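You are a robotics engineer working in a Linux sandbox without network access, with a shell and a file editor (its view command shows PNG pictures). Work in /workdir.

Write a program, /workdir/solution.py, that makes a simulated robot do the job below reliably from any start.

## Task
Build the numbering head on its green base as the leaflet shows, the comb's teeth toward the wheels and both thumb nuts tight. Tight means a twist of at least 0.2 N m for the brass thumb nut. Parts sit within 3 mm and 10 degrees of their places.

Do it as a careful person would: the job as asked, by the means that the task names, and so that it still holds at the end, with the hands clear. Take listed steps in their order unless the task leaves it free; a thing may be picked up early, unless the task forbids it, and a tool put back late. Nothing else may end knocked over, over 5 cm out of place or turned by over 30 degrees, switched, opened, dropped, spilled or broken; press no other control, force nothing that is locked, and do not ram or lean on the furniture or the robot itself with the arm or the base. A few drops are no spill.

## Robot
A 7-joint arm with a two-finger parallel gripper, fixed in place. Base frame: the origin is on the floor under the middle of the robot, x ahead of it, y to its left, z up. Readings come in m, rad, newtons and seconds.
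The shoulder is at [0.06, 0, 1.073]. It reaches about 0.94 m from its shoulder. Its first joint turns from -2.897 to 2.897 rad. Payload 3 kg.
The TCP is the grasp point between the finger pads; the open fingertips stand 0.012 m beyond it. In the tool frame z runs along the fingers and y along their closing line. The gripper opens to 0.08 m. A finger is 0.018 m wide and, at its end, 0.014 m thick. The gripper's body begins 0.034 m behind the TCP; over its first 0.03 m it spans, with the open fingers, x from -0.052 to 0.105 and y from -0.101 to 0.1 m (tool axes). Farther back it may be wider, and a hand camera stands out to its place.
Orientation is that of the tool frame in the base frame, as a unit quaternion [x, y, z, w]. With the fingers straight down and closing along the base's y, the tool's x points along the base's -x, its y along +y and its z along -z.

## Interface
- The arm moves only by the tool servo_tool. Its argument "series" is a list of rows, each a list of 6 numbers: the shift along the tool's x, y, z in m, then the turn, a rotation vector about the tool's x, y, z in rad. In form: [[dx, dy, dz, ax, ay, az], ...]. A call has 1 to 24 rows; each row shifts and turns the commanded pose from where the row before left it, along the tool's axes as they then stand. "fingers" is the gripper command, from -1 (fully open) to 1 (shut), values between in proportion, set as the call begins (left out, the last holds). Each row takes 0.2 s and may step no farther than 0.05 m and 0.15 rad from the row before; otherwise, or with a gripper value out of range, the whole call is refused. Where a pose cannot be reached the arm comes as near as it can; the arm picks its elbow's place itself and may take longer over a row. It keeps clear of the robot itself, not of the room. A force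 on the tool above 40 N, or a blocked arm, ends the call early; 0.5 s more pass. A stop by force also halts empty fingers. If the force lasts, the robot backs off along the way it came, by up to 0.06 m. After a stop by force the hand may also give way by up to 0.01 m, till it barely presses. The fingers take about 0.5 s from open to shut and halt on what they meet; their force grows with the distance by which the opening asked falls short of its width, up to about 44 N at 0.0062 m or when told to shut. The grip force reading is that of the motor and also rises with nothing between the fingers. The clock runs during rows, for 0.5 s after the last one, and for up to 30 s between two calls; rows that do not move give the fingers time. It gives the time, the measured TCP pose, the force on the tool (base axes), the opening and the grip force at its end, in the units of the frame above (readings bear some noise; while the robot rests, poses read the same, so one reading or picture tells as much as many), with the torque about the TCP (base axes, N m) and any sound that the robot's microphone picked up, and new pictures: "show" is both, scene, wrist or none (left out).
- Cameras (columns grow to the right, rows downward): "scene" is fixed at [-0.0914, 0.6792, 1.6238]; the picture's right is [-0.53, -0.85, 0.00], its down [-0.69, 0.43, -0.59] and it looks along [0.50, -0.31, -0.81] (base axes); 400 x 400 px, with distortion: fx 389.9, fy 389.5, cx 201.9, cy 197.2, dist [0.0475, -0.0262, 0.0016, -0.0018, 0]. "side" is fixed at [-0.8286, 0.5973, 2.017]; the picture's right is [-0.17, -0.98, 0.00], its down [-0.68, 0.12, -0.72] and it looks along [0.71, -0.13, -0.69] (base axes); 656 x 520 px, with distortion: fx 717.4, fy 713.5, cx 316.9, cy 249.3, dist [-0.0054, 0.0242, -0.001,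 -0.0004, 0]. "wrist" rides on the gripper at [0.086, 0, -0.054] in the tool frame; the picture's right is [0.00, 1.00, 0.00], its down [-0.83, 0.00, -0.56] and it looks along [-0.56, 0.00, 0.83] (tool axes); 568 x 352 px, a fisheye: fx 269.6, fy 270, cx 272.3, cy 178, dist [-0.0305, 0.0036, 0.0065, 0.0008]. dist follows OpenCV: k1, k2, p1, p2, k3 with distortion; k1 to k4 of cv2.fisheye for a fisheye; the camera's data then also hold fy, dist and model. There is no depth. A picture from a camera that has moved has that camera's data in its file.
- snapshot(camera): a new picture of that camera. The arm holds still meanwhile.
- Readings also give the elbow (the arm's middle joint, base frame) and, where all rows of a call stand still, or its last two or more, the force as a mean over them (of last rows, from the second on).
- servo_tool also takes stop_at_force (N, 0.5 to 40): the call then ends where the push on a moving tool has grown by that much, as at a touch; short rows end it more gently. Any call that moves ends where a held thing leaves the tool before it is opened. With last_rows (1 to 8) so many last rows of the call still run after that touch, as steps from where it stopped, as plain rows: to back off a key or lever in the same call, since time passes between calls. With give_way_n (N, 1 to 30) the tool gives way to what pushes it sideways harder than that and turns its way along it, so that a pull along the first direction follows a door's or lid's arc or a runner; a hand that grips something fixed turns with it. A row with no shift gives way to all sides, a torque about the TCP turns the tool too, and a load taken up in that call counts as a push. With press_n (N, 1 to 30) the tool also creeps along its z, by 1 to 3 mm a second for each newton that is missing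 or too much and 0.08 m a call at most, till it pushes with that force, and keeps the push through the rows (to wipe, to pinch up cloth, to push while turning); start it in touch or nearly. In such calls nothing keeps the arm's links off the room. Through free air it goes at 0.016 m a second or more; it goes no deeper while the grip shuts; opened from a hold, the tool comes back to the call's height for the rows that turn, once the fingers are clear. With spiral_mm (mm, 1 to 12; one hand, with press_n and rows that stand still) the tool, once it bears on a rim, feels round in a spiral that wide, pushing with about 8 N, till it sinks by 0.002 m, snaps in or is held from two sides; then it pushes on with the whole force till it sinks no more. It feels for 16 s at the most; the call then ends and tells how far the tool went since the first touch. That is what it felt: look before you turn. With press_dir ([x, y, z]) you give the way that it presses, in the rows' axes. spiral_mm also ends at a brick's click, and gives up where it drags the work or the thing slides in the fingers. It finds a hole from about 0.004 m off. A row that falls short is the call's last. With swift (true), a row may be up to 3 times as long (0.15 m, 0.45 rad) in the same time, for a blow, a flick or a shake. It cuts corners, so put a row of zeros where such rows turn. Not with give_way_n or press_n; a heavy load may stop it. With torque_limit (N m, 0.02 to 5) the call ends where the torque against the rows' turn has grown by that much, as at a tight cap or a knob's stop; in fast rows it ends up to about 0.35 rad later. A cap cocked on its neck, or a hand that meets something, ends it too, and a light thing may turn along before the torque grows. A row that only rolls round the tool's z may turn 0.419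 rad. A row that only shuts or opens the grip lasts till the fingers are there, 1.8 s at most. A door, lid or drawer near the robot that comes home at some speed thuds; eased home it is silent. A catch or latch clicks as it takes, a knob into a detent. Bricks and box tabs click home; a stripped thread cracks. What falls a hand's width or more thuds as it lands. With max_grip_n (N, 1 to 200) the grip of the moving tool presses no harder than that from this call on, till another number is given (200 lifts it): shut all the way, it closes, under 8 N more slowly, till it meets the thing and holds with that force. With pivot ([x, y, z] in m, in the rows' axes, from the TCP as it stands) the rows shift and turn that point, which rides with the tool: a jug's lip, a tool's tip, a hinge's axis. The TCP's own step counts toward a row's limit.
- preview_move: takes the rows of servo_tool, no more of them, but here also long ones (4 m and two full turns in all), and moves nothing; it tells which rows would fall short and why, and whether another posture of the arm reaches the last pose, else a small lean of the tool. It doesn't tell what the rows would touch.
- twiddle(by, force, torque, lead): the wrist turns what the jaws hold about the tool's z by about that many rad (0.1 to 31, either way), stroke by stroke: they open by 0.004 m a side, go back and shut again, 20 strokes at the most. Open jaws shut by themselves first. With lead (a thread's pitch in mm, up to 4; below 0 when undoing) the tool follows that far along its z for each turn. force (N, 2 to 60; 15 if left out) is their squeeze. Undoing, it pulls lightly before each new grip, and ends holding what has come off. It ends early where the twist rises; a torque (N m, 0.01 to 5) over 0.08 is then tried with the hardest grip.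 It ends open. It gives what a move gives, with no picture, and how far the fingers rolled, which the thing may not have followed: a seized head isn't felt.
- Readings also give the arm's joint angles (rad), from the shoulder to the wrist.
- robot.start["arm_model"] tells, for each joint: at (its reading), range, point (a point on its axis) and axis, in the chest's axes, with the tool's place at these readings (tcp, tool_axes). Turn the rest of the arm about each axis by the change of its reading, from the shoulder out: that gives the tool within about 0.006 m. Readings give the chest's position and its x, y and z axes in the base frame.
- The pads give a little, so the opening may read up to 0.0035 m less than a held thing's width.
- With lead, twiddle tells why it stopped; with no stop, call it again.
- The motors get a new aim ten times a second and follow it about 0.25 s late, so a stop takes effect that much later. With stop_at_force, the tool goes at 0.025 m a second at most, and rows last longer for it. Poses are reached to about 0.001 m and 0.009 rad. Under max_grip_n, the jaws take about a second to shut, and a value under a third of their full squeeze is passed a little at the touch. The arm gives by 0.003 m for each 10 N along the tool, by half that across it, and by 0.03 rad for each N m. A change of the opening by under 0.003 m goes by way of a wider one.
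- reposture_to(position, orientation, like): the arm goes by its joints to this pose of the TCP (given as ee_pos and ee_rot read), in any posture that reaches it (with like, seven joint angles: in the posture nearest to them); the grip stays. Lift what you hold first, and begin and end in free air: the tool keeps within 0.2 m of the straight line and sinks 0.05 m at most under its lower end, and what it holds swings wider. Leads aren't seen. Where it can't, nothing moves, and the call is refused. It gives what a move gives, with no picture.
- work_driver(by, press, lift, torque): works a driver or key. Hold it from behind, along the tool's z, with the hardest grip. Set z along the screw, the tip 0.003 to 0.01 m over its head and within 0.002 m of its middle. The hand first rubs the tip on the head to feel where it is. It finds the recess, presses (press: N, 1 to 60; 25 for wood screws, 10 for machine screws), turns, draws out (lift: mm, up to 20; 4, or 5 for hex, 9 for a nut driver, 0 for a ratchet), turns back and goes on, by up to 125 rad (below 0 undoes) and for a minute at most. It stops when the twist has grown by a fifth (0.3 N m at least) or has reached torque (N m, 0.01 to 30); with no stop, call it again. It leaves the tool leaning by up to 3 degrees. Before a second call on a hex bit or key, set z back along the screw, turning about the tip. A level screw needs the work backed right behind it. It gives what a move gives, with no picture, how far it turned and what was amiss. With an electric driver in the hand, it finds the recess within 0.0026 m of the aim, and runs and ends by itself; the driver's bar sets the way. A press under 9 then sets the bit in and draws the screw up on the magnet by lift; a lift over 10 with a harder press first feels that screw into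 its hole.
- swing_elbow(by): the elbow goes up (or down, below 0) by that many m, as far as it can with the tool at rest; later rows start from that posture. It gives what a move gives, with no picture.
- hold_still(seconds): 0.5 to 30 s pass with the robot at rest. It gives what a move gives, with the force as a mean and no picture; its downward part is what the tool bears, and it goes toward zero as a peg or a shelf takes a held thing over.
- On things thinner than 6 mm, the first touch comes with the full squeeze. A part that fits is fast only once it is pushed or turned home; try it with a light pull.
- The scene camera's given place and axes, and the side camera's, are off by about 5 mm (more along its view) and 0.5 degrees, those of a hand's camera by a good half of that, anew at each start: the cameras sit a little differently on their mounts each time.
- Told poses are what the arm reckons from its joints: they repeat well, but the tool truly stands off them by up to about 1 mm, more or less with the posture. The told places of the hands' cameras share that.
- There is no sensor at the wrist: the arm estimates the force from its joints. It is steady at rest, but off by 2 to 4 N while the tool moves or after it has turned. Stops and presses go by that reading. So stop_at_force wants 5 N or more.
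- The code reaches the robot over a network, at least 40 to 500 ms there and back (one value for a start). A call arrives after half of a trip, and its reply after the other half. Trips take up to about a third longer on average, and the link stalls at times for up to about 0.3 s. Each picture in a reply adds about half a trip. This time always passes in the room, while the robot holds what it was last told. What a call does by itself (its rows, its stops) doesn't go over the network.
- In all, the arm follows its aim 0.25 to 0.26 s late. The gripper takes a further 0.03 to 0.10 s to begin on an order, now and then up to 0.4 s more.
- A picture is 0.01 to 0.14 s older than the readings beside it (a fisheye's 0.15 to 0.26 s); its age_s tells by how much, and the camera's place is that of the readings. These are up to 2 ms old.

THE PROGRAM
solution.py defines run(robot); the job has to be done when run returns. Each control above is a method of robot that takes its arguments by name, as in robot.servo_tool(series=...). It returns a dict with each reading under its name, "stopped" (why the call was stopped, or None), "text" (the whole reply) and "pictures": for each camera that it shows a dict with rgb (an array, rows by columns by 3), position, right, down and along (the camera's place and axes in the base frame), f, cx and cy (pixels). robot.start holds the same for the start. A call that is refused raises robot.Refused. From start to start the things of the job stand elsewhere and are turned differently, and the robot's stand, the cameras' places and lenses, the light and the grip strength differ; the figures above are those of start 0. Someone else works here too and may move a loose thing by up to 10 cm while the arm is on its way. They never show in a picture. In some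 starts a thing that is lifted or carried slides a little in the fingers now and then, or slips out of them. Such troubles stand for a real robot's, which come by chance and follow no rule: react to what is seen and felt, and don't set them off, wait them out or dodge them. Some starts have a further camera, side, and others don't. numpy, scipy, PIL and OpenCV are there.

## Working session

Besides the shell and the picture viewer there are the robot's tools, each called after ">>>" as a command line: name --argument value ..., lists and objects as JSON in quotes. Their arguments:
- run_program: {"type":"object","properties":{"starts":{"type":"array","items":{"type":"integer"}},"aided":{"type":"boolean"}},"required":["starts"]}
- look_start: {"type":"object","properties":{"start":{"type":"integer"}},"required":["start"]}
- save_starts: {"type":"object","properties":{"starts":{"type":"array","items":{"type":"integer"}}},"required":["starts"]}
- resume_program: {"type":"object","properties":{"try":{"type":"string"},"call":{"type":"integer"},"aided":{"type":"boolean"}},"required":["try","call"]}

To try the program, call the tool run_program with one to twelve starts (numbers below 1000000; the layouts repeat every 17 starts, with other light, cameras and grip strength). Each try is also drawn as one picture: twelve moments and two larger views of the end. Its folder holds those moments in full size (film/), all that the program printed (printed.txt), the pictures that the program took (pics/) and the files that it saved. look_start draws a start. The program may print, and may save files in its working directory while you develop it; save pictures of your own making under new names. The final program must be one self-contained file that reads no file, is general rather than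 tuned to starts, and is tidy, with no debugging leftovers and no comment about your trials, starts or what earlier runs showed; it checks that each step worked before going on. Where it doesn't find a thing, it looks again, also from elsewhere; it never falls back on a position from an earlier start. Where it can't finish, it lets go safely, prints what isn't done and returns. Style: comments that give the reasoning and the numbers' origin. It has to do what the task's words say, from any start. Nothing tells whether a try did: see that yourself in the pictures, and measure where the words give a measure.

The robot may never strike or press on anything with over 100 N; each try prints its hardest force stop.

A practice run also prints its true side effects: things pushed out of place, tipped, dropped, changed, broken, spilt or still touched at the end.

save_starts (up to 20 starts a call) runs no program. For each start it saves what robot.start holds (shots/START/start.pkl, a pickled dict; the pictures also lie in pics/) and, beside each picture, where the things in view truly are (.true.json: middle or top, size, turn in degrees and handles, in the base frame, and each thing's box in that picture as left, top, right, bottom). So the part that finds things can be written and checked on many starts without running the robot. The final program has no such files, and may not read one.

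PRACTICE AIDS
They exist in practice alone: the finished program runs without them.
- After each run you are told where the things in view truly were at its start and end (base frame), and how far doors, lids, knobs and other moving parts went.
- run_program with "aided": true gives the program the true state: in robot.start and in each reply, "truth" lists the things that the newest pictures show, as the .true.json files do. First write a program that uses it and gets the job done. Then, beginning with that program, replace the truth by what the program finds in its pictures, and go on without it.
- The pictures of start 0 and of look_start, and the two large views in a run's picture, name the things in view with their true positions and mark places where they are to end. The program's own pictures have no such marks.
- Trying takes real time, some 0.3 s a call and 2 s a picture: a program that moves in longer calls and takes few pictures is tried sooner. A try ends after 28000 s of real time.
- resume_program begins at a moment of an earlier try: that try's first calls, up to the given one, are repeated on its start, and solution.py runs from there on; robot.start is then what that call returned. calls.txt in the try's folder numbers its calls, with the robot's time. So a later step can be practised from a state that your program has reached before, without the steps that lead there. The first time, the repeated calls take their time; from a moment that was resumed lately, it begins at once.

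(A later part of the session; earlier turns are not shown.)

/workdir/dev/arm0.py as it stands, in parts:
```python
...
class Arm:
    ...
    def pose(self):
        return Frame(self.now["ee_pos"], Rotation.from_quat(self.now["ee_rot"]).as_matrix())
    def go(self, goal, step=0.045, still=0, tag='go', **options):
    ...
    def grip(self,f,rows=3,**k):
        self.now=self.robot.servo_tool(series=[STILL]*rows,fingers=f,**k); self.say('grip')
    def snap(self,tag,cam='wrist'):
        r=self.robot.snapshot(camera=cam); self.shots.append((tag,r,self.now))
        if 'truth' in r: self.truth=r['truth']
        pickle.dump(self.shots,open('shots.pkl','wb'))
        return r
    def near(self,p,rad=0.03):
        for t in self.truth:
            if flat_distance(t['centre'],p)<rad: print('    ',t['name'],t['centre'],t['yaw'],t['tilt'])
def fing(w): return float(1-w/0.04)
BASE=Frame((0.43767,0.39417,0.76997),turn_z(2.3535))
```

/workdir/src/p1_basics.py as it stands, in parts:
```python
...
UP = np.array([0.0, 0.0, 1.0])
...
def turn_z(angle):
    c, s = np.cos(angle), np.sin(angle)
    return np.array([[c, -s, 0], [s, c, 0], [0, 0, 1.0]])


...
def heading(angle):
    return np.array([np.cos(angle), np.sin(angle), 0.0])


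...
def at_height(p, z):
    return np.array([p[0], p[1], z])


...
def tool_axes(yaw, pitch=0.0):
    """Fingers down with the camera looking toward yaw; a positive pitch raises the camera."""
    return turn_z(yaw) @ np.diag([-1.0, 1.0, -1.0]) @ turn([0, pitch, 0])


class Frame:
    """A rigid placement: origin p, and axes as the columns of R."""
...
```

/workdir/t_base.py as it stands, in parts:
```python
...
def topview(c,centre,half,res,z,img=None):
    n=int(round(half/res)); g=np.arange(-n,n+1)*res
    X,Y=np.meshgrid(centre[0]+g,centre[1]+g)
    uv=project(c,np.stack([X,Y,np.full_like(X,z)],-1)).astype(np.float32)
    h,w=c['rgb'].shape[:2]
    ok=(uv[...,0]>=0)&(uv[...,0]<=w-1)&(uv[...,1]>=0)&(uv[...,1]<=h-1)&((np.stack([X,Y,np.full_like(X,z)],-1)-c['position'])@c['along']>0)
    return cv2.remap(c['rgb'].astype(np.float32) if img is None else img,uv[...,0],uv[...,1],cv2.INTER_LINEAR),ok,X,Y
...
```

```bash
cd /workdir; head -75 runs/007_start0/printed.txt | cut -c1-900; grep -E "^(grip|thread)" runs/007_start0/printed.txt | cut -c1-200; cat > sheet.py <<'E'
import pickle,cv2,numpy as np,sys
S=pickle.load(open(sys.argv[1],'rb'))
tags=sys.argv[2].split(',')
D={t:r for t,r,l in S}
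ims=[]
for t in tags:
    im=np.ascontiguousarray(list(D[t]['pictures'].values())[0]['rgb'])
    if len(sys.argv)>3:
        im=cv2.resize(im[130:352,130:420],None,fx=2,fy=2,interpolation=cv2.INTER_CUBIC)
    cv2.putText(im,t,(5,20),0,0.6,(255,255,0),1); ims.append(im)
if len(ims)%2: ims.append(ims[0]*0)
cv2.imwrite('/workdir/view/a.png',np.vstack([np.hstack(ims[2*i:2*i+2]) for i in range(len(ims)//2)])[...,::-1])
E
python3 sheet.py runs/007_start0/shots.pkl hover0,above0,off0,above1,off1,above8,off9,off10
```

```text
over t 2.0 p [0.4688, 0.1849, 0.9198] e [-0.2  0.9 -0.2] [-3.  5. -4.] F [0.8, -0.5, 1.5] op 0.056 0.0  
hover t 3.5 p [0.4696, 0.1838, 0.8009] e [ 0.6 -0.2  0.9] [ 1. -6.  5.] F [0.6, -1.2, 0.5] op 0.056 0.1  
down t 4.8 p [0.469, 0.1843, 0.7693] e [0.  0.3 0.3] [ 1. -4. -4.] F [2.0, 0.2, 0.8] op 0.056 0.1  
grip t 6.3 p [0.4689, 0.1843, 0.7693] e [0. 0. 0.] [0. 0. 0.] F [2.0, 0.0, 1.2] op 0.0261 43.8  
t: 6.3
ee_pos: [0.4689, 0.1843, 0.7693]
ee_rot: [-0.208, 0.978, 0.0, 0.002]
wrist_force: [2.0, 0.0, 1.2]
mean force: [1.98, 0.2, 0.76]
torque: [0.01, 0.21, -0.06]
opening: 0.0261
grip_force: 43.8
joint angles: [0.291, 0.396, 0.098, 2.531, -0.175, 0.216, 0.133]
elbow: [0.247, 0.065, 1.333]
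joints allow a turn about the tool's z of: [2.967, -4.538]
chest position: [-0.0, -0.0, 1.073]
chest axes: [[1.0, 0.0, 0.0], [0.0, 1.0, 0.0], [0.0, 0.0, 1.0]]
lift t 7.4 p [0.4688, 0.1843, 0.7995] e [-0.2  0.3 -0.5] [-1.  6. -2.] F [-0.2, 0.2, -0.5] op 0.0261 44.3  
lift t 8.6 p [0.4688, 0.1839, 0.8996] e [-0.2 -0.1 -0.4] [ 2.  2. -2.] F [1.3, 0.3, -0.8] op 0.0261 43.8  
carry t 11.0 p [0.4372, 0.3941, 0.9008] e [-0.5 -0.1  0.8] [-0. -3.  3.] F [1.1, 1.0, 0.2] op 0.0261 44.1  
above t 12.5 p [0.4372, 0.394, 0.8675] e [-0.5 -0.2 -0.5] [-0. -3.  0.] F [0.7, 0.6, 1.4] op 0.0261 43.4  
     black ratchet [0.437, 0.395, 0.861] 30.0 0
thread t 15.0 p [0.4371, 0.3941, 0.8238] e [-0.6 -0.1 -0.2] [-0. -3.  0.] F [-0.2, 1.5, -1.2] op 0.0261 43.9  
t: 15.0
ee_pos: [0.4371, 0.3941, 0.8238]
ee_rot: [0.707, -0.707, 0.001, -0.001]
wrist_force: [-0.2, 1.5, -1.2]
torque: [-0.18, 0.1, 0.03]
opening: 0.0261
grip_force: 43.9
joint angles: [0.442, 0.44, 0.344, 2.227, -0.3, 0.513, -0.553]
elbow: [0.233, 0.113, 1.3259]
joints allow a turn about the tool's z of: [3.491, -3.491]
chest position: [-0.0, -0.0, 1.073]
chest axes: [[1.0, 0.0, 0.0], [0.0, 1.0, 0.0], [0.0, 0.0, 1.0]]
grip t 16.4 p [0.437, 0.3941, 0.8239] e [0. 0. 0.] [0. 0. 0.] F [-0.2, 1.5, -0.9] op 0.05 0.1  
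t: 16.4
ee_pos: [0.437, 0.3941, 0.8239]
ee_rot: [0.707, -0.707, 0.001, -0.001]
wrist_force: [-0.2, 1.5, -0.9]
mean force: [-0.25, 1.43, -0.89]
torque: [-0.19, 0.12, 0.02]
opening: 0.05
grip_force: 0.1
joint angles: [0.442, 0.44, 0.344, 2.227, -0.3, 0.513, -0.553]
elbow: [0.233, 0.113, 1.3259]
joints allow a turn about the tool's z of: [3.491, -3.491]
chest position: [-0.0, -0.0, 1.073]
chest axes: [[1.0, 0.0, 0.0], [0.0, 1.0, 0.0], [0.0, 0.0, 1.0]]
off t 17.9 p [0.4376, 0.3941, 0.8801] e [-0.1 -0.1  0.1] [6. 3. 0.] F [-0.1, -0.4, -3.1] op 0.05 0.1  
     black ratchet [0.437, 0.395, 0.772] 30.0 0
up t 18.8 p [0.4382, 0.3937, 0.9203] e [ 0.6 -0.4  0.3] [0. 1. 0.] F [0.4, 0.3, -2.3] op 0.05 0.0  
over t 21.0 p [0.1142, 0.5012, 0.9204] e [-0.8  0.2  0.4] [-4. -4.  2.] F [1.0, -2.1, -3.3] op 0.0562 0.0  
hover t 22.6 p [0.115, 0.5008, 0.7997] e [ 0.  -0.2 -0.3] [-1.  1.  2.] F [-0.2, -0.6, -3.2] op 0.0562 0.0  
down t 23.6 p [0.1153, 0.5011, 0.7707] e [ 0.3  0.1 -0.3] [-3.  0.  2.] F [-1.0, -1.1, -1.3] op 0.0562 0.1  
grip t 25.1 p [0.1153, 0.5011, 0.7706] e [0. 0. 0.] [0. 0. 0.] F [-0.2, -1.2, -1.4] op 0.0356 43.9  
t: 25.1
ee_pos: [0.1153, 0.5011, 0.7706]
ee_rot: [-0.668, 0.744, -0.001, -0.001]
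wrist_force: [-0.2, -1.2, -1.4]
mean force: [-0.35, -1.3, -1.61]
torque: [0.24, 0.06, -0.01]
opening: 0.0356
grip_force: 43.9
joint angles: [0.962, 0.534, 0.422, 2.318, -0.579, 0.393, 0.41]
elbow: [0.1608, 0.2039, 1.3069]
joints allow a turn about the tool's z of: [2.793, -4.363]
chest position: [-0.0, -0.0, 1.073]
chest axes: [[1.0, 0.0, 0.0], [0.0, 1.0, 0.0], [0.0, 0.0, 1.0]]
lift t 26.1 p [0.115, 0.501, 0.8002] e [0.  0.  0.2] [ 3. -0. -1.] F [-1.6, -0.7, -3.3] op 0.0356 44.2  
lift t 27.2 p [0.1155, 0.5004, 0.9002] e [ 0.5 -0.6  0.2] [ 3. -0. -4.] F [0.6, -0.7, -2.6] op 0.0356 44.0  
carry t 29.5 p [0.4384, 0.3936, 0.8995] e [ 0.7 -0.6 -0.5] [ 3. -0. -6.] F [0.6, -0.3, -1.8] op 0.0356 44.5  
above t 31.1 p [0.4374, 0.3947, 0.8675] e [-0.3  0.5 -0.5] [0. 0. 6.] F [-0.5, 0.3, -2.5] op 0.0356 43.7  
     black ratchet [0.437, 0.395, 0.772] 30.0 0
     steel number wheel [0.437, 0.395, 0.862] -16.0 1
grip t 6.3 p [0.4689, 0.1843, 0.7693] e [0. 0. 0.] [0. 0. 0.] F [2.0, 0.0, 1.2] op 0.0261 43.8  
grip_force: 43.8
thread t 15.0 p [0.4371, 0.3941, 0.8238] e [-0.6 -0.1 -0.2] [-0. -3.  0.] F [-0.2, 1.5, -1.2] op 0.0261 43.9  
grip_force: 43.9
grip t 16.4 p [0.437, 0.3941, 0.8239] e [0. 0. 0.] [0. 0. 0.] F [-0.2, 1.5, -0.9] op 0.05 0.1  
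grip_force: 0.1
grip t 25.1 p [0.1153, 0.5011, 0.7706] e [0. 0. 0.] [0. 0. 0.] F [-0.2, -1.2, -1.4] op 0.0356 43.9  
grip_force: 43.9
thread t 33.5 p [0.4372, 0.3948, 0.8232] e [-0.5  0.6 -0.8] [ 0.  0. -1.] F [0.6, -2.2, 0.1] op 0.0356 44.0  
grip_force: 44.0
grip t 34.9 p [0.4372, 0.3948, 0.8233] e [0. 0. 0.] [0. 0. 0.] F [0.7, -2.3, 0.3] op 0.0508 0.2  
grip_force: 0.2
grip t 43.9 p [0.5217, 0.148, 0.769] e [0. 0. 0.] [0. 0. 0.] F [1.7, 0.1, 1.4] op 0.0292 44.4  
thread t 52.8 p [0.438, 0.3943, 0.8245] e [0.3 0.1 0.5] [-0. -3.  3.] F [0.1, 1.2, -1.1] op 0.0292 44.0  
grip t 54.2 p [0.438, 0.3942, 0.8245] e [0. 0. 0.] [0. 0. 0.] F [-0.1, 1.3, -1.0] op 0.0502 0.1  
grip t 62.3 p [0.18, 0.475, 0.7707] e [0. 0. 0.] [0. 0. 0.] F [-0.4, 0.7, -1.2] op 0.0367 44.0  
thread t 70.3 p [0.4378, 0.3938, 0.824] e [ 0.1 -0.4  0. ] [3. 3. 3.] F [-1.2, 1.0, 0.0] op 0.0367 43.7  
grip t 71.6 p [0.4377, 0.3937, 0.824] e [0. 0. 0.] [0. 0. 0.] F [-1.1, 1.1, 0.2] op 0.0499 0.1  
grip t 81.7 p [0.5758, 0.1112, 0.7686] e [0. 0. 0.] [0. 0. 0.] F [0.5, 0.3, 1.0] op 0.0299 17.2  
thread t 90.7 p [0.4374, 0.3941, 0.8238] e [-0.3 -0.1 -0.2] [0. 3. 3.] F [-1.4, -0.2, 1.4] op 0.0299 16.9  
grip t 92.1 p [0.4374, 0.3941, 0.8238] e [0. 0. 0.] [0. 0. 0.] F [-1.3, -0.3, 0.9] op 0.0499 0.1  
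grip t 100.4 p [0.2449, 0.4489, 0.7705] e [0. 0. 0.] [0. 0. 0.] F [-0.8, 0.6, 0.1] op 0.0374 16.9  
thread t 108.2 p [0.4374, 0.3942, 0.8238] e [-0.3  0.  -0.2] [ 6. -0. -3.] F [-2.0, -1.0, -0.9] op 0.0374 17.1  
grip t 109.6 p [0.4373, 0.394, 0.8239] e [0. 0. 0.] [0. 0. 0.] F [-1.7, 0.1, 0.5] op 0.0495 0.0  
grip t 119.2 p [0.5052, 0.2354, 0.769] e [0. 0. 0.] [0. 0. 0.] F [-0.3, -1.5, -0.1] op 0.0299 17.3  
thread t 127.8 p [0.438, 0.3938, 0.8242] e [ 0.3 -0.4  0.2] [-0. -3.  1.] F [0.6, 0.7, -1.0] op 0.0299 16.6  
grip t 129.1 p [0.438, 0.3937, 0.8242] e [0. 0. 0.] [0. 0. 0.] F [1.1, 0.3, -0.6] op 0.0499 0.1  
grip t 138.0 p [0.1407, 0.5659, 0.7705] e [0. 0. 0.] [0. 0. 0.] F [0.0, 0.2, 0.7] op 0.0364 16.4  
thread t 146.5 p [0.4378, 0.394, 0.8229] e [ 0.1 -0.2 -1.1] [1. 4. 6.] F [-1.3, 1.5, 0.3] op 0.0364 16.4  
grip t 147.9 p [0.4376, 0.3941, 0.823] e [0. 0. 0.] [0. 0. 0.] F [-0.1, 1.7, 1.1] op 0.0502 0.1  
grip t 157.8 p [0.5578, 0.2005, 0.7688] e [0. 0. 0.] [0. 0. 0.] F [0.4, -0.1, 0.8] op 0.0265 16.8  
thread t 166.6 p [0.4375, 0.3938, 0.8303] e [-0.2 -0.4  0.3] [-3. -6.  7.] F [-0.5, 1.1, -0.6] op 0.0265 17.2  
grip t 167.9 p [0.4374, 0.3937, 0.8303] e [0. 0. 0.] [0. 0. 0.] F [-1.2, 0.5, -0.9] op 0.0506 0.2  
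grip t 176.3 p [0.2706, 0.5144, 0.7716] e [0. 0. 0.] [0. 0. 0.] F [0.5, 0.2, -0.7] op 0.0374 16.9  
thread t 183.7 p [0.4377, 0.3945, 0.8338] e [ 0.   0.3 -0.2] [ 0.  3. -3.] F [1.3, 0.6, 0.0] op 0.0374 16.8  
grip t 185.1 p [0.4377, 0.3943, 0.8338] e [0. 0. 0.] [0. 0. 0.] F [1.4, 0.2, 0.3] op 0.0495 0.0  
grip t 194.1 p [0.2061, 0.5401, 0.7709] e [0. 0. 0.] [0. 0. 0.] F [-0.2, -1.4, 0.2] op 0.0373 17.1  
thread t 201.6 p [0.4376, 0.3934, 0.8422] e [-0.1 -0.8  0.2] [0. 3. 3.] F [-2.3, 0.1, 0.8] op 0.0373 16.5  
grip t 203.0 p [0.4375, 0.3935, 0.8422] e [0. 0. 0.] [0. 0. 0.] F [-2.5, -0.3, -0.6] op 0.0502 0.1  
```

View /workdir/view/a.png

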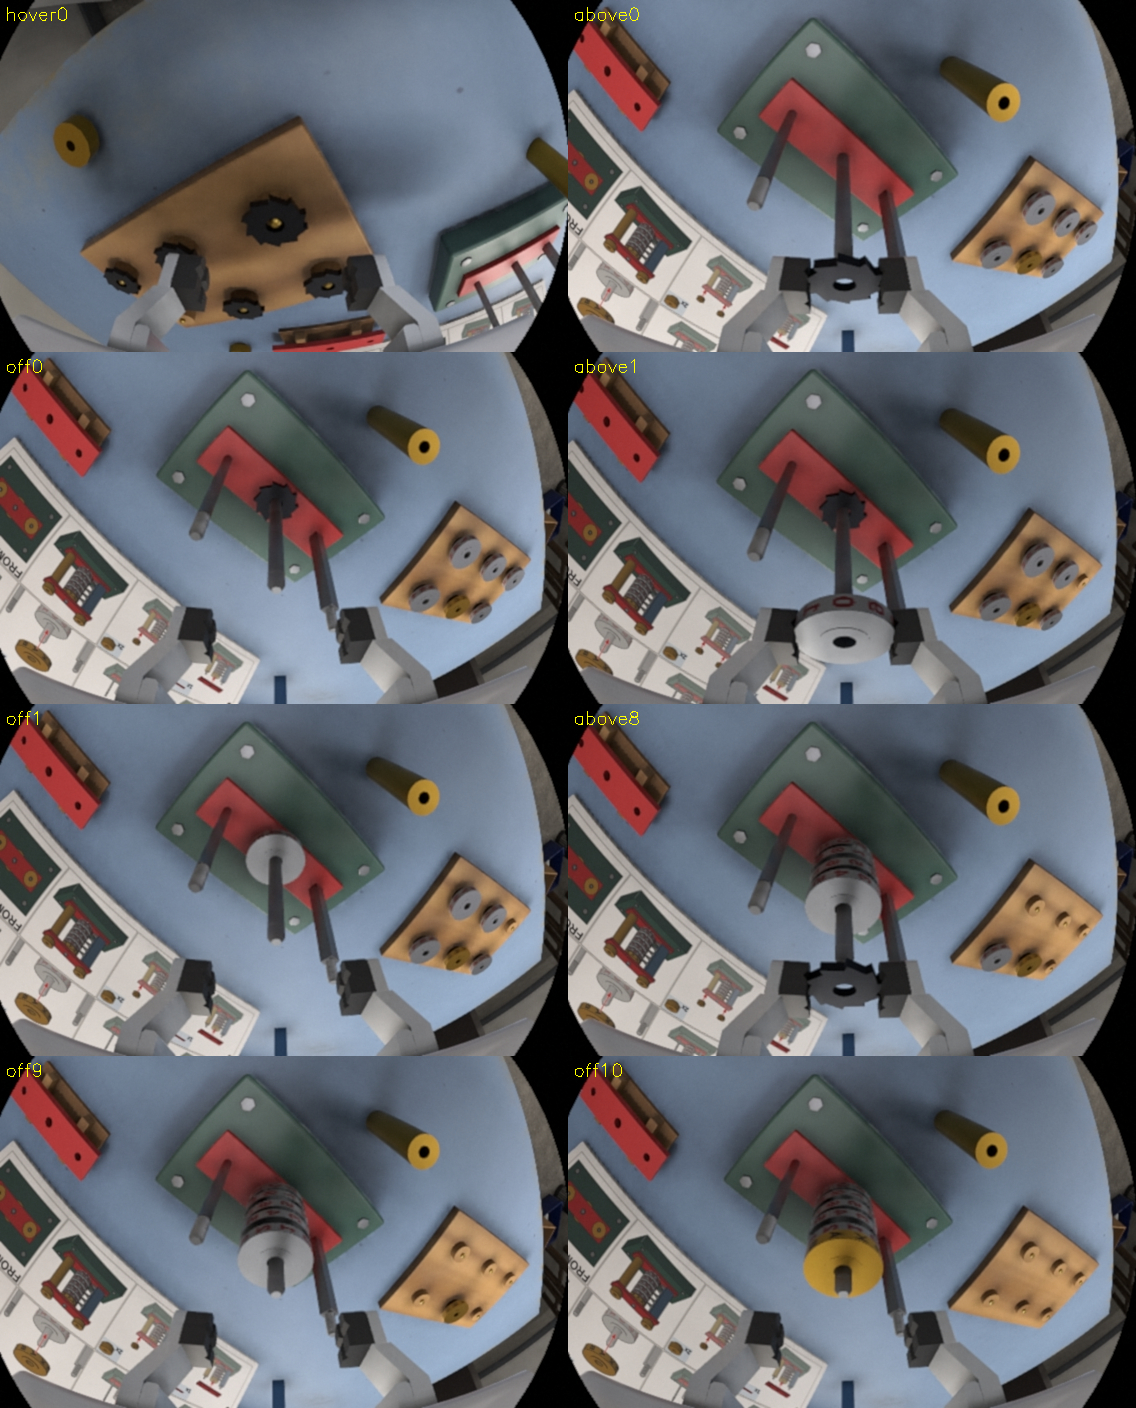

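```bash
cd /workdir; cat > m5.py <<'E'
from geo import *
from t_base import topview
S=pickle.load(open('runs/003_start0/shots.pkl','rb'))
D={t:(r,l) for t,r,l in S}
ims=[]
for tag,c0,z in (('comb',(0.425,0.75),0.81),('plate',(0.619,0.317),0.762),('nut',(0.478,0.072),0.754),('sleeve',(0.361,0.338),0.81)):
    c=D[tag][0]['pictures']['wrist']; print(tag,D[tag][1]['ee_pos'],c['position'])
    half=0.07 if tag=='plate' else 0.035
    im,ok,X,Y=topview(c,c0,half,half/250,z)
    im=np.ascontiguousarray(im.astype(np.uint8)[::-1]); cv2.drawMarker(im,(250,250),(0,255,0))
    ims.append(im)
cv2.imwrite('view/a.png',np.vstack([np.hstack(ims[:2]),np.hstack(ims[2:])])[...,::-1])
for s in range(17):
    T={}
    for n in ('scene','side','wrist'):
        for t in json.load(open(f'shots/{s}/pics/000_{n}.true.json'))['things']: T[(t['name'],tuple(t['centre']))]=t
    out=[]
    for t in T.values():
        c=np.array(t['centre']); r=np.hypot(c[0]-.06,c[1]); az=np.degrees(np.arctan2(c[1],c[0]-.06))
        if 'comb' in t['name']: out.append('comb r%.2f az%.0f yaw%.0f'%(r,az,t['yaw']))
        elif 'ratchet' not in t['name'] and 'wheel' not in t['name']: out.append('%s r%.2f az%.0f'%(t['name'].split()[-1],r,az))
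    print(s,out, 'wheel max r %.2f'%max(np.hypot(t['centre'][0]-.06,t['centre'][1]) for t in T.values() if 'wheel' in t['name']))
E
python3 m5.py
```

```text
comb [0.402, 0.7295, 0.926] [0.3326 0.6778 0.9786]
plate [0.6193, 0.3179, 0.8301] [0.5496 0.2658 0.8833]
nut [0.4787, 0.0723, 0.8104] [0.4098 0.0199 0.8639]
sleeve [0.3604, 0.3379, 0.8902] [0.2919 0.2855 0.9434]
0 ['comb r0.83 az64 yaw95', 'sleeve r0.45 az48', 'plate r0.64 az30', 'nut r0.42 az10', 'nut r0.68 az21'] wheel max r 0.57
1 ['comb r0.72 az60 yaw56', 'sleeve r0.54 az71', 'plate r0.64 az43', 'nut r0.74 az40', 'nut r0.73 az54'] wheel max r 0.84
2 ['comb r0.61 az81 yaw-13', 'sleeve r0.73 az55', 'plate r0.74 az31', 'nut r0.82 az29', 'nut r0.64 az9'] wheel max r 0.69
3 ['comb r0.78 az57 yaw142', 'sleeve r0.72 az86', 'plate r0.72 az34', 'nut r0.49 az19', 'nut r0.85 az27'] wheel max r 0.84
4 ['comb r0.77 az52 yaw-51', 'sleeve r0.62 az81', 'plate r0.74 az35', 'nut r0.80 az36', 'nut r0.85 az30'] wheel max r 0.82
5 ['comb r0.67 az62 yaw-128', 'sleeve r0.71 az70', 'plate r0.64 az40', 'nut r0.60 az24', 'nut r0.75 az39'] wheel max r 0.69
6 ['comb r0.76 az81 yaw12', 'sleeve r0.76 az56', 'plate r0.72 az32', 'nut r0.49 az12', 'nut r0.41 az36'] wheel max r 0.77
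7 ['comb r0.66 az11 yaw-77', 'sleeve r0.55 az53', 'plate r0.53 az-11', 'nut r0.61 az-5', 'nut r0.52 az-36'] wheel max r 0.66
8 ['comb r0.73 az80 yaw170', 'sleeve r0.43 az72', 'plate r0.57 az40', 'nut r0.32 az31', 'nut r0.66 az26'] wheel max r 0.66
9 ['comb r0.63 az64 yaw52', 'sleeve r0.71 az76', 'plate r0.59 az49', 'nut r0.57 az21', 'nut r0.61 az38'] wheel max r 0.65
10 ['comb r0.75 az64 yaw-137', 'sleeve r0.59 az62', 'plate r0.58 az34', 'nut r0.57 az16', 'nut r0.51 az16'] wheel max r 0.61
11 ['comb r0.45 az82 yaw27', 'sleeve r0.65 az49', 'plate r0.58 az29', 'nut r0.36 az52', 'nut r0.59 az9'] wheel max r 0.73
12 ['comb r0.54 az88 yaw69', 'sleeve r0.72 az60', 'plate r0.60 az28', 'nut r0.66 az41', 'nut r0.77 az26'] wheel max r 0.71
13 ['comb r0.77 az64 yaw-22', 'sleeve r0.58 az68', 'plate r0.64 az35', 'nut r0.61 az15', 'nut r0.49 az45'] wheel max r 0.73
14 ['comb r0.73 az73 yaw56', 'sleeve r0.79 az66', 'plate r0.67 az43', 'nut r0.76 az61', 'nut r0.59 az27'] wheel max r 0.73
15 ['comb r0.54 az78 yaw-9', 'sleeve r0.89 az72', 'plate r0.73 az36', 'nut r0.81 az19', 'nut r0.74 az27'] wheel max r 0.78
16 ['comb r0.77 az72 yaw159', 'sleeve r0.66 az71', 'plate r0.65 az27', 'nut r0.41 az42', 'nut r0.46 az3'] wheel max r 0.59
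```

View /workdir/view/a.png

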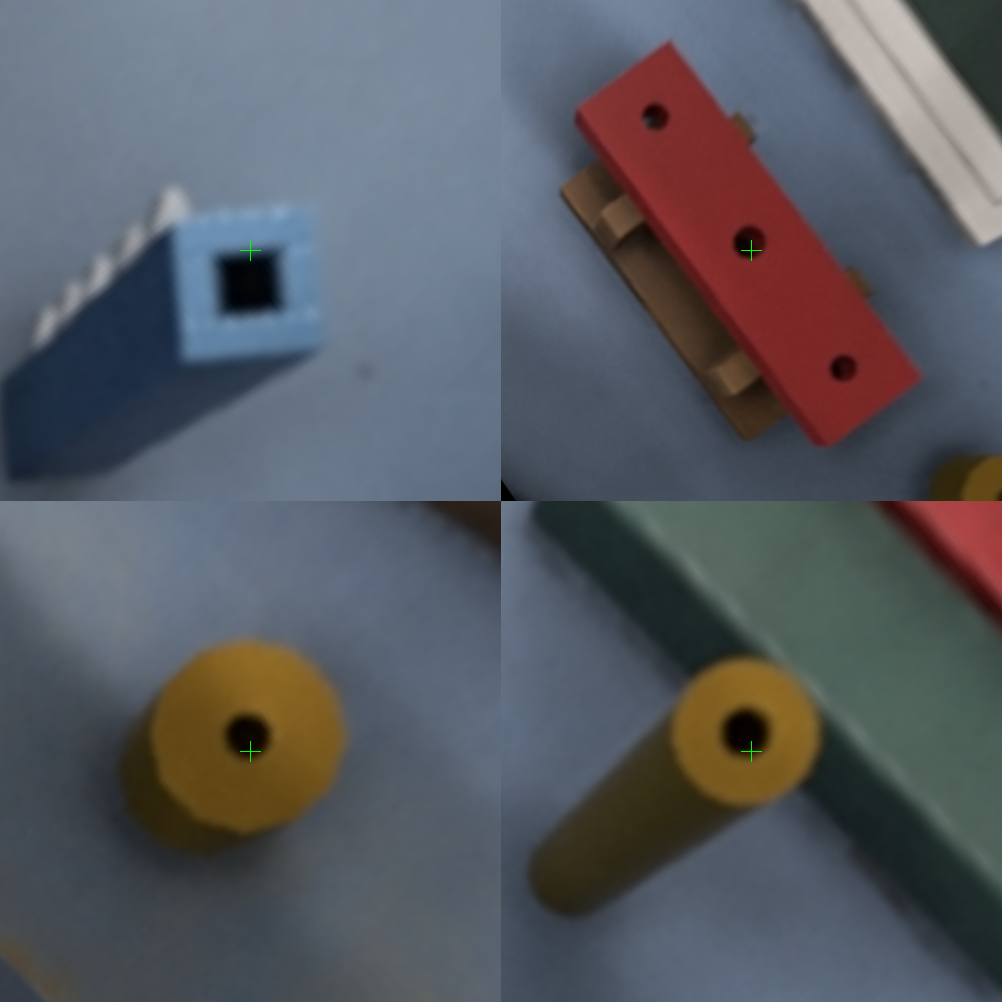

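```bash
cd /workdir; cat > dev/t2.py <<'E'
def run(robot):
    a=Arm(robot)
    a.go(Frame(BASE.out([0,0,0.17]),a.aim.R),tag='up')
    def take(p,R,w,name,hover=0.04):
        a.go(Frame(at_height(a.pose.p,0.95),a.aim.R),tag='up')
        a.go(Frame(at_height(p,0.95)-R[:,2]*[1,1,0]*hover,R),fingers=fing(w),tag='over')
        a.go(Frame(p-R[:,2]*hover,R),still=2,tag='hover'); a.snap('hover'+name)
        a.go(Frame(p,R),step=0.015,tag='down')
        a.grip(1,rows=1,max_grip_n=200)
        a.go(Frame(p+UP*0.03,R),step=0.015,tag='lift')
        a.go(Frame(at_height(p,0.95)-R[:,2]*[1,1,0]*hover,R),tag='lift')
    def put(p,R,z0,name,w):
        a.go(Frame(at_height(p,0.95),R),tag='carry')
        a.go(Frame(at_height(p,z0),R),step=0.015,still=2,tag='above'); a.snap('above'+name); a.near(p,0.02)
        a.go(Frame(p,R),step=0.005,stop_at_force=8,tag='thread')
        if a.now['stopped']: print(a.now['text'])
        if w is None: return
        a.grip(fing(w))
        a.go(Frame(p-R[:,2]*0.04,R),step=0.02,still=2,tag='off'); a.snap('off'+name); a.near(p,0.02)
    take(np.array([0.3615,0.338,0.80]),tool_axes(np.radians(45)),0.05,'sleeve')
    put(BASE.out([-0.043,0,0.061]),tool_axes(2.3535),0.77+0.084+0.06+0.006,'sleeve',0.036)
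    y=np.radians(95); c=np.array([0.4255,0.750,0.80])-0.006*heading(y)
    take(c,tool_axes(y,-0.45)@turn_z(np.pi),0.05,'comb') if False else take(c,tool_axes(y,0.45),0.05,'comb')
    put(BASE.out([0.043,0,0.061]),tool_axes(2.3535-np.pi,0.45),0.77+0.084+0.06+0.006,'comb',0.036)
    take(np.array([0.6195,0.317,0.765]),tool_axes(np.radians(-53)),0.056,'plate')
    put(BASE.out([0,0,0.0795]),tool_axes(2.3535-np.pi),0.77+0.084+0.016,'plate',0.048)
    for k,(c,u) in enumerate((([0.4785,0.072,0.755],-0.043),([0.6985,0.245,0.755],0.043))):
        take(np.array(c),tool_axes(0.3),0.055,f'nut{k}')
        put(BASE.out([u,0,0.084+0.015-0.004]),tool_axes(0.8),0.77+0.084+0.015+0.008,f'nut{k}',None)
        a.snap(f'on{k}'); a.near(BASE.out([u,0,0]),0.01)
        for i in range(4):
            a.now=robot.twiddle(by=31,force=15,torque=0.3,lead=1.0); a.aim=a.pose
            print(a.now['text'][:1500]); print([x for x in a.now])
            a.snap(f'tw{k}{i}'); a.near(BASE.out([u,0,0]),0.01)
            if a.now['stopped']: break
        a.go(Frame(at_height(a.pose.p,0.90),a.aim.R),tag='up')
E
cat src/p1_basics.py dev/arm0.py dev/t2.py > solution.py
```

```text
(no output)
```

>>> resume_program --try "007_start0" --call 156 --aided true

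```text
start 0: the program ran to its end; ended at 697 s after 86 calls; force stops 0; side effects: none; picture: runs/008_start0/film.png
truly, at the start (base frame, m): black ratchet middle [0.469, 0.184, 0.763], turned -34.0 degrees; steel number wheel middle [0.115, 0.501, 0.765], turned -22.0 degrees; black ratchet middle [0.522, 0.148, 0.763], turned -21.0 degrees; steel number wheel middle [0.18, 0.475, 0.765], turned 50.0 degrees; black ratchet middle [0.575, 0.111, 0.763], turned -8.0 degrees; steel number wheel middle [0.245, 0.449, 0.765], turned 122.0 degrees; black ratchet middle [0.505, 0.236, 0.763], turned 5.0 degrees; steel number wheel middle [0.141, 0.566, 0.765], turned -166.0 degrees; black ratchet middle [0.558, 0.2, 0.763], turned 18.0 degrees; steel number wheel middle [0.271, 0.514, 0.765], turned -94.0 degrees; brass letter wheel middle [0.206, 0.54, 0.765], turned -22.0 degrees; blue pawl comb middle [0.425, 0.75, 0.775], turned 95.0 degrees; brass sleeve middle [0.361, 0.338, 0.775], turned 53.0 degrees; red top plate middle [0.619, 0.317, 0.759], turned -53.0 degrees; brass thumb nut middle [0.478, 0.072, 0.747], turned -31.0 degrees; brass thumb nut middle [0.698, 0.245, 0.747], turned -7.0 degrees
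truly, at the end (base frame, m): black ratchet middle [0.436, 0.395, 0.772], turned 30.0 degrees; steel number wheel middle [0.436, 0.395, 0.778], turned -17.0 degrees; black ratchet middle [0.437, 0.394, 0.784], turned 52.0 degrees; steel number wheel middle [0.437, 0.394, 0.79], turned 64.0 degrees; black ratchet middle [0.437, 0.394, 0.796], turned 69.0 degrees; steel number wheel middle [0.436, 0.394, 0.802], turned 144.0 degrees; black ratchet middle [0.437, 0.394, 0.808], turned 66.0 degrees; steel number wheel middle [0.437, 0.394, 0.814], turned -159.0 degrees; black ratchet middle [0.437, 0.395, 0.82], turned 90.0 degrees; steel number wheel middle [0.437, 0.395, 0.826], turned -72.0 degrees; brass letter wheel middle [0.437, 0.394, 0.833], turned -7.0 degrees; blue pawl comb middle [0.425, 0.75, 0.775], turned 95.0 degrees; brass sleeve middle [0.467, 0.363, 0.805], turned 143.0 degrees; red top plate middle [0.437, 0.395, 0.843], turned -46.0 degrees; brass thumb nut middle [0.467, 0.364, 0.853], turned -30.0 degrees; brass thumb nut middle [0.407, 0.425, 0.853], turned 112.0 degrees
0, 1.0, 0.0], [0.0, 0.0, 1.0]]
stopped in row 3: the force on the tool changed by as much as was asked; the commanded pose now lies on the row's line, as far along as the tool got
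     brass thumb nut [0.407, 0.425, 0.859] 22.0 0
t: 566.8
ee_pos: [0.4074, 0.4254, 0.8648]
ee_rot: [0.678, 0.735, -0.004, -0.002]
wrist_force: [1.0, -0.8, -0.4]
mean force: [0.54, -0.63, -0.16]
torque: [-0.16, -0.22, -0.61]
opening: 0.0387
grip_force: 0.1
joint angles: [1.562, 0.422, -0.665, 2.204, 0.436, 0.654, 2.073]
elbow: [0.1131, 0.188, 1.335]
chest position: [-0.0, -0.0, 1.073]
chest axes: [[1.0, 0.0, 0.0], [0.0, 1.0, 0.0], [0.0, 0.0, 1.0]]
fingers rolled: 17.977
strokes: 7
['stopped', 'text', 't', 'ee_pos', 'ee_rot', 'wrist_force', 'mean force', 'torque', 'opening', 'grip_force', 'joint angles', 'elbow', 'chest position', 'chest axes', 'fingers rolled', 'strokes', 'truth', 'pictures']
     brass thumb nut [0.407, 0.425, 0.857] 72.0 0
t: 629.9
ee_pos: [0.4075, 0.4243, 0.8618]
ee_rot: [0.686, 0.728, -0.005, -0.009]
wrist_force: [1.5, -0.9, -0.4]
mean force: [1.46, -0.72, -0.75]
torque: [-0.06, -0.25, -0.51]
opening: 0.0389
grip_force: 0.0
joint angles: [1.559, 0.429, -0.665, 2.204, 0.469, 0.653, 2.066]
elbow: [0.1129, 0.19, 1.333]
chest position: [-0.0, -0.0, 1.073]
chest axes: [[1.0, 0.0, 0.0], [0.0, 1.0, 0.0], [0.0, 0.0, 1.0]]
fingers rolled: 15.708
strokes: 6
['stopped', 'text', 't', 'ee_pos', 'ee_rot', 'wrist_force', 'mean force', 'torque', 'opening', 'grip_force', 'joint angles', 'elbow', 'chest position', 'chest axes', 'fingers rolled', 'strokes', 'truth', 'pictures']
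     brass thumb nut [0.407, 0.425, 0.854] -109.0 0
t: 696.2
ee_pos: [0.4066, 0.4249, 0.8598]
ee_rot: [0.156, 0.988, 0.002, -0.01]
wrist_force: [0.8, -0.1, -0.2]
mean force: [0.56, -0.09, -0.24]
torque: [-0.08, -0.09, -0.47]
opening: 0.0392
grip_force: 0.0
joint angles: [1.129, 0.349, -0.239, 2.222, 0.178, 0.595, 1.068]
elbow: [0.1562, 0.1571, 1.343]
chest position: [-0.0, -0.0, 1.073]
chest axes: [[1.0, 0.0, 0.0], [0.0, 1.0, 0.0], [0.0, 0.0, 1.0]]
fingers rolled: 7.837
strokes: 8
stopped: the twist at the wrist rose to the torque asked for
['stopped', 'text', 't', 'ee_pos', 'ee_rot', 'wrist_force', 'mean force', 'torque', 'opening', 'grip_force', 'joint angles', 'elbow', 'chest position', 'chest axes', 'fingers rolled', 'strokes', 'truth', 'pictures']
     brass thumb nut [0.407, 0.425, 0.853] 112.0 0
up t 697.1 p [0.4061, 0.4245, 0.8995] e [-0.5 -0.4 -0.5] [0. 0. 0.] F [1.0, 0.1, -1.1] op 0.0392 0.1
```

```bash
cd /workdir; grep -vE "^(chest|elbow|joint|ee_rot|\['stopped|mean|t:|wrist_force|grip_force|opening)" runs/008_start0/printed.txt | cut -c1-220; python3 sheet.py runs/008_start0/shots.pkl hoversleeve,abovesleeve,hovercomb,abovecomb,aboveplate,offplate,abovenut0,tw01
```

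```text
up t 205.4 p [0.4387, 0.3943, 0.9396] e [ 1.   0.1 -0.4] [3. 0. 0.] F [-0.2, 1.9, -2.1] op 0.0502 0.1  
up t 206.2 p [0.4385, 0.3944, 0.9505] e [-0.2  0.1  0.5] [-1. -0. -0.] F [-1.2, -1.4, -1.7] op 0.0502 0.1  
over t 208.0 p [0.3614, 0.3379, 0.9498] e [-0.1 -0.1 -0.2] [ 7.  3. -3.] F [-1.1, -0.4, -2.2] op 0.0502 0.0  
hover t 209.5 p [0.3618, 0.3379, 0.8399] e [ 0.3 -0.1 -0.1] [ 3.  3. -1.] F [-0.4, 0.3, 0.2] op 0.0502 0.1  
down t 210.8 p [0.3619, 0.338, 0.8004] e [0.4 0.  0.4] [3. 3. 0.] F [-0.9, -1.1, 0.3] op 0.0502 0.2  
grip t 212.3 p [0.3618, 0.3377, 0.8004] e [0. 0. 0.] [0. 0. 0.] F [-0.9, -0.5, -0.4] op 0.0196 44.2  
lift t 213.2 p [0.3613, 0.3377, 0.8302] e [-0.2 -0.3  0.2] [-2. -1.  0.] F [-1.7, -0.6, -3.3] op 0.0196 44.9  
lift t 214.4 p [0.3607, 0.3381, 0.9502] e [-0.8  0.1  0.2] [ 1. -2. -1.] F [-0.5, -0.2, -4.5] op 0.0196 44.0  
carry t 217.4 p [0.4682, 0.3646, 0.95] e [0.2 0.9 0. ] [ 3. -3. -0.] F [-3.2, -1.2, -2.0] op 0.0196 43.7  
above t 218.9 p [0.4678, 0.364, 0.9198] e [-0.2  0.3 -0.2] [-2.  1.  4.] F [-2.4, 0.2, -1.5] op 0.0194 44.3  
     brass sleeve [0.468, 0.364, 0.895] 144.0 0
thread t 223.2 p [0.4679, 0.3632, 0.8318] e [-0.1 -0.5  0.8] [0. 0. 4.] F [-0.1, 1.6, -1.0] op 0.0194 43.7  
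grip t 224.6 p [0.4679, 0.3631, 0.8319] e [0. 0. 0.] [0. 0. 0.] F [1.5, 0.9, -0.1] op 0.0355 0.1  
off t 225.9 p [0.4681, 0.3639, 0.8717] e [0.1 0.2 0.7] [ 0.  0. -4.] F [0.3, 0.6, -0.5] op 0.0355 0.0  
     brass sleeve [0.468, 0.364, 0.805] 144.0 0
up t 227.0 p [0.4675, 0.3639, 0.9506] e [-0.6  0.   0.6] [ 0.  0. -5.] F [1.5, -0.3, -1.8] op 0.0355 0.1  
over t 229.5 p [0.4357, 0.6455, 0.9493] e [  11.2 -115.9   -0.7] [121.  57. 197.] F [0.9, -0.1, -0.9] op 0.0495 0.0  
hover t 230.7 p [0.4356, 0.6456, 0.9475] e [  11.1 -115.8  111.5] [118.  57. 197.] F [0.8, -0.2, -2.0] op 0.0495 0.1  
down t 231.7 p [0.4335, 0.6478, 0.9415] e [  7.5 -96.2 141.5] [115.  53. 192.] F [-0.9, 0.6, -0.2] op 0.0495 0.0  
grip t 232.7 p [0.4339, 0.6474, 0.9414] e [0. 0. 0.] [0. 0. 0.] F [-1.0, 0.1, -0.2] op 0.0 31.0  
lift t 233.7 p [0.4329, 0.6484, 0.9395] e [  6.9 -95.6 109.5] [115.  50. 192.] F [-0.6, -0.1, -0.6] op 0.0 31.1  
lift t 234.4 p [0.432, 0.6486, 0.9392] e [   7.5 -112.8  -10.8] [115.  50. 192.] F [0.0, 0.4, -0.2] op 0.0 31.0  
carry t 238.8 p [0.432, 0.4063, 0.9349] e [ 24.7 -18.4 -15.1] [59. 28. 88.] F [0.0, -0.2, 0.2] op 0.0 31.0  
above t 240.4 p [0.409, 0.4213, 0.9187] e [ 1.7 -3.4 -1.3] [33. 11. 52.] F [2.6, -1.2, -0.2] op 0.0 30.6  
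thread t 243.6 p [0.4081, 0.4234, 0.8679] e [ 0.8 -1.3 36.9] [19.  9. 35.] F [-1.0, 0.2, 0.5] op 0.0 31.0 stopped in row 13: the force on the tool changed by as much as was asked; the commanded pose now lies on the row's
ee_pos: [0.4081, 0.4234, 0.8679]
torque: [-0.01, -0.01, -0.07]
stopped in row 13: the force on the tool changed by as much as was asked; the commanded pose now lies on the row's line, as far along as the tool got
grip t 244.9 p [0.4082, 0.4234, 0.8679] e [0. 0. 0.] [0. 0. 0.] F [0.2, 0.0, -0.1] op 0.036 0.1  
off t 246.1 p [0.4195, 0.4124, 0.8667] e [-0.1  0.1 -0.3] [ 0.  4. -1.] F [-3.1, 1.0, -0.9] op 0.036 0.0  
up t 247.1 p [0.4193, 0.413, 0.9497] e [-0.2  0.6 -0.3] [-1.  1. -3.] F [0.9, 0.7, -0.3] op 0.036 0.1  
over t 248.9 p [0.6195, 0.3167, 0.9504] e [ 0.  -0.3  0.4] [ 3.  1. -4.] F [-1.9, 0.8, -0.2] op 0.056 0.1  
hover t 250.6 p [0.6195, 0.3172, 0.8051] e [0.  0.2 0.1] [ 4.  0. -1.] F [0.0, 0.8, -1.1] op 0.056 0.1  
down t 251.9 p [0.6198, 0.3167, 0.765] e [ 0.3 -0.3  0. ] [-3.  4.  7.] F [-0.6, 1.2, 1.3] op 0.056 0.0  
grip t 252.9 p [0.6197, 0.3165, 0.765] e [0. 0. 0.] [0. 0. 0.] F [-0.2, 1.5, 0.2] op 0.0319 44.1  
lift t 254.0 p [0.6193, 0.3175, 0.795] e [-0.2  0.5  0. ] [-3.  4. -1.] F [-1.4, 0.9, -3.5] op 0.0319 43.6  
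lift t 255.4 p [0.6184, 0.3166, 0.9503] e [-1.1 -0.4  0.3] [-1.  3. -4.] F [-1.2, -0.4, -3.2] op 0.0319 43.9  
carry t 257.1 p [0.437, 0.3939, 0.9493] e [-0.7 -0.3 -0.7] [ 0. -4. -0.] F [-0.5, 0.1, -1.4] op 0.0319 43.6  
above t 259.3 p [0.438, 0.3937, 0.8688] e [ 0.3 -0.5 -1.2] [-1. -2. -0.] F [-0.8, 0.1, -2.0] op 0.0319 44.4  
     black ratchet [0.437, 0.395, 0.772] 30.0 0
     steel number wheel [0.437, 0.395, 0.778] -16.0 0
     black ratchet [0.437, 0.394, 0.784] 52.0 0
     steel number wheel [0.437, 0.394, 0.79] 64.0 0
     black ratchet [0.437, 0.394, 0.796] 70.0 0
     steel number wheel [0.437, 0.395, 0.802] 145.0 0
     black ratchet [0.438, 0.395, 0.808] 67.0 0
     steel number wheel [0.437, 0.394, 0.814] -159.0 0
     black ratchet [0.437, 0.395, 0.82] 91.0 0
     steel number wheel [0.437, 0.395, 0.826] -71.0 0
     brass letter wheel [0.437, 0.394, 0.833] -7.0 0
     red top plate [0.438, 0.394, 0.863] -46.0 0
thread t 260.7 p [0.4377, 0.3945, 0.8499] e [0.  0.3 0.4] [-1. -2. -0.] F [1.3, 0.0, 1.2] op 0.0319 44.1  
grip t 262.1 p [0.4375, 0.3945, 0.8487] e [0. 0. 0.] [0. 0. 0.] F [1.2, -0.5, 0.3] op 0.0479 0.0  
off t 263.5 p [0.4376, 0.394, 0.8889] e [-0.1 -0.2 -0.6] [-1. -2. -0.] F [0.2, 0.8, -1.1] op 0.0479 0.0  
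     black ratchet [0.437, 0.395, 0.772] 30.0 0
     steel number wheel [0.437, 0.395, 0.778] -16.0 0
     black ratchet [0.437, 0.394, 0.784] 52.0 0
     steel number wheel [0.437, 0.394, 0.79] 64.0 0
     black ratchet [0.437, 0.394, 0.796] 70.0 0
     steel number wheel [0.437, 0.395, 0.802] 145.0 0
     black ratchet [0.438, 0.395, 0.808] 67.0 0
     steel number wheel [0.437, 0.394, 0.814] -159.0 0
     black ratchet [0.437, 0.395, 0.82] 91.0 0
     steel number wheel [0.437, 0.395, 0.826] -71.0 0
     brass letter wheel [0.437, 0.394, 0.833] -7.0 0
     red top plate [0.437, 0.395, 0.842] -45.0 2
up t 264.5 p [0.4372, 0.3934, 0.9491] e [-0.4 -0.6 -0.9] [ 1. -4. -0.] F [-0.3, -0.3, -1.9] op 0.0479 0.0  
over t 266.7 p [0.4795, 0.0726, 0.9505] e [1.  0.6 0.5] [4. 3. 9.] F [0.2, 2.1, 0.4] op 0.0547 0.1  
hover t 268.5 p [0.479, 0.0717, 0.7955] e [ 0.5 -0.3  0.5] [-0.  2. -1.] F [-0.1, 0.3, 1.1] op 0.0547 0.0  
down t 269.7 p [0.4788, 0.072, 0.7556] e [0.3 0.  0.6] [-0.  2. -1.] F [0.0, 0.9, 1.3] op 0.0547 0.0  
grip t 271.2 p [0.4787, 0.0719, 0.7551] e [0. 0. 0.] [0. 0. 0.] F [0.3, 0.7, 1.0] op 0.0259 44.1  
lift t 272.2 p [0.4785, 0.0719, 0.7848] e [ 0.  -0.1 -0.2] [-1.  4. -3.] F [-0.6, 1.2, -0.5] op 0.0259 45.0  
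lift t 273.5 p [0.4773, 0.0715, 0.9502] e [-1.2 -0.5  0.2] [-2. -2. -3.] F [-0.7, 0.5, -2.5] op 0.0259 43.7  
carry t 276.3 p [0.4678, 0.3635, 0.9502] e [-0.2 -0.2  0.2] [-1. -3.  1.] F [-0.8, 1.1, 0.4] op 0.0259 43.9  
above t 279.0 p [0.4674, 0.3642, 0.877] e [-0.6  0.5  0. ] [-1. -3.  1.] F [-0.5, 0.9, -0.8] op 0.0259 44.4  
     brass sleeve [0.468, 0.364, 0.805] 144.0 0
     brass thumb nut [0.466, 0.364, 0.869] -3.0 0
thread t 280.5 p [0.4682, 0.3645, 0.8675] e [0.2 0.8 2.5] [ 1. -2.  1.] F [-0.4, -0.3, 1.6] op 0.0259 43.9 stopped in row 3: the force on the tool changed by as much as was asked; the commanded pose now lies on the row's
ee_pos: [0.4682, 0.3645, 0.8675]
torque: [-0.07, 0.06, 0.05]
stopped in row 3: the force on the tool changed by as much as was asked; the commanded pose now lies on the row's line, as far along as the tool got
     brass sleeve [0.468, 0.363, 0.805] 144.0 0
     brass thumb nut [0.467, 0.364, 0.859] -4.0 0
ee_pos: [0.4677, 0.363, 0.8642]
torque: [-0.22, -0.32, -0.54]
fingers rolled: 18.151
strokes: 7
     brass sleeve [0.468, 0.363, 0.805] 144.0 0
     brass thumb nut [0.467, 0.364, 0.857] 34.0 0
ee_pos: [0.4679, 0.3643, 0.8618]
torque: [-0.15, -0.42, -0.41]
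fingers rolled: 15.708
strokes: 6
     brass sleeve [0.468, 0.363, 0.805] 144.0 0
     brass thumb nut [0.467, 0.364, 0.854] -147.0 0
ee_pos: [0.4675, 0.3634, 0.8625]
torque: [-0.08, 0.1, 0.01]
fingers rolled: 13.84
strokes: 7
stopped: the twist at the wrist rose to the torque asked for
     brass sleeve [0.467, 0.363, 0.805] 143.0 0
     brass thumb nut [0.467, 0.364, 0.853] -30.0 0
up t 486.4 p [0.4669, 0.3629, 0.8998] e [-0.6 -0.5 -0.2] [ 0. -0.  2.] F [-0.5, 0.4, -1.2] op 0.0412 0.0  
up t 487.3 p [0.4671, 0.3628, 0.95] e [ 0.2 -0.1  0. ] [-0.  0. -1.] F [-1.6, 1.8, -0.2] op 0.0412 0.0  
over t 489.3 p [0.699, 0.2454, 0.9504] e [0.5 0.4 0.4] [ 1.  6. -3.] F [-0.5, -0.3, 0.5] op 0.0553 0.0  
hover t 491.1 p [0.6989, 0.2442, 0.7944] e [ 0.4 -0.8 -0.6] [ 1. -6.  1.] F [-0.6, 0.8, -0.1] op 0.0553 0.1  
down t 492.3 p [0.6985, 0.2449, 0.7553] e [ 0.  -0.1  0.3] [-2. -0. -1.] F [-0.7, 0.5, -0.2] op 0.0553 0.1  
grip t 493.8 p [0.6987, 0.2452, 0.7551] e [0. 0. 0.] [0. 0. 0.] F [0.1, -0.2, 0.6] op 0.0245 43.8  
lift t 494.8 p [0.6984, 0.2455, 0.784] e [-0.1  0.5 -1. ] [-2. -0. -1.] F [1.0, -0.1, -2.3] op 0.0245 44.1  
lift t 496.1 p [0.6983, 0.2449, 0.9504] e [-0.2 -0.1  0.4] [-2.  2. -1.] F [-1.2, 0.0, -0.4] op 0.0245 43.7  
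carry t 498.3 p [0.4075, 0.4245, 0.9505] e [ 0.2 -0.2  0.5] [-3.  1.  6.] F [1.4, 0.2, -1.0] op 0.0245 43.7  
above t 500.3 p [0.4076, 0.4242, 0.8778] e [ 0.3 -0.5  0.8] [2. 1. 3.] F [-0.3, 0.1, 0.0] op 0.0245 44.1  
     brass thumb nut [0.407, 0.425, 0.87] 22.0 0
thread t 501.8 p [0.407, 0.4248, 0.8675] e [-0.3  0.1  2.5] [ 2.  1. -5.] F [-1.3, -0.7, 0.9] op 0.0245 43.7 stopped in row 3: the force on the tool changed by as much as was asked; the commanded pose now lies on the row
ee_pos: [0.407, 0.4248, 0.8675]
torque: [0.01, -0.01, -0.08]
stopped in row 3: the force on the tool changed by as much as was asked; the commanded pose now lies on the row's line, as far along as the tool got
     brass thumb nut [0.407, 0.425, 0.859] 22.0 0
ee_pos: [0.4074, 0.4254, 0.8648]
torque: [-0.16, -0.22, -0.61]
fingers rolled: 17.977
strokes: 7
     brass thumb nut [0.407, 0.425, 0.857] 72.0 0
ee_pos: [0.4075, 0.4243, 0.8618]
torque: [-0.06, -0.25, -0.51]
fingers rolled: 15.708
strokes: 6
     brass thumb nut [0.407, 0.425, 0.854] -109.0 0
ee_pos: [0.4066, 0.4249, 0.8598]
torque: [-0.08, -0.09, -0.47]
fingers rolled: 7.837
strokes: 8
stopped: the twist at the wrist rose to the torque asked for
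     brass thumb nut [0.407, 0.425, 0.853] 112.0 0
up t 697.1 p [0.4061, 0.4245, 0.8995] e [-0.5 -0.4 -0.5] [0. 0. 0.] F [1.0, 0.1, -1.1] op 0.0392 0.1  
```

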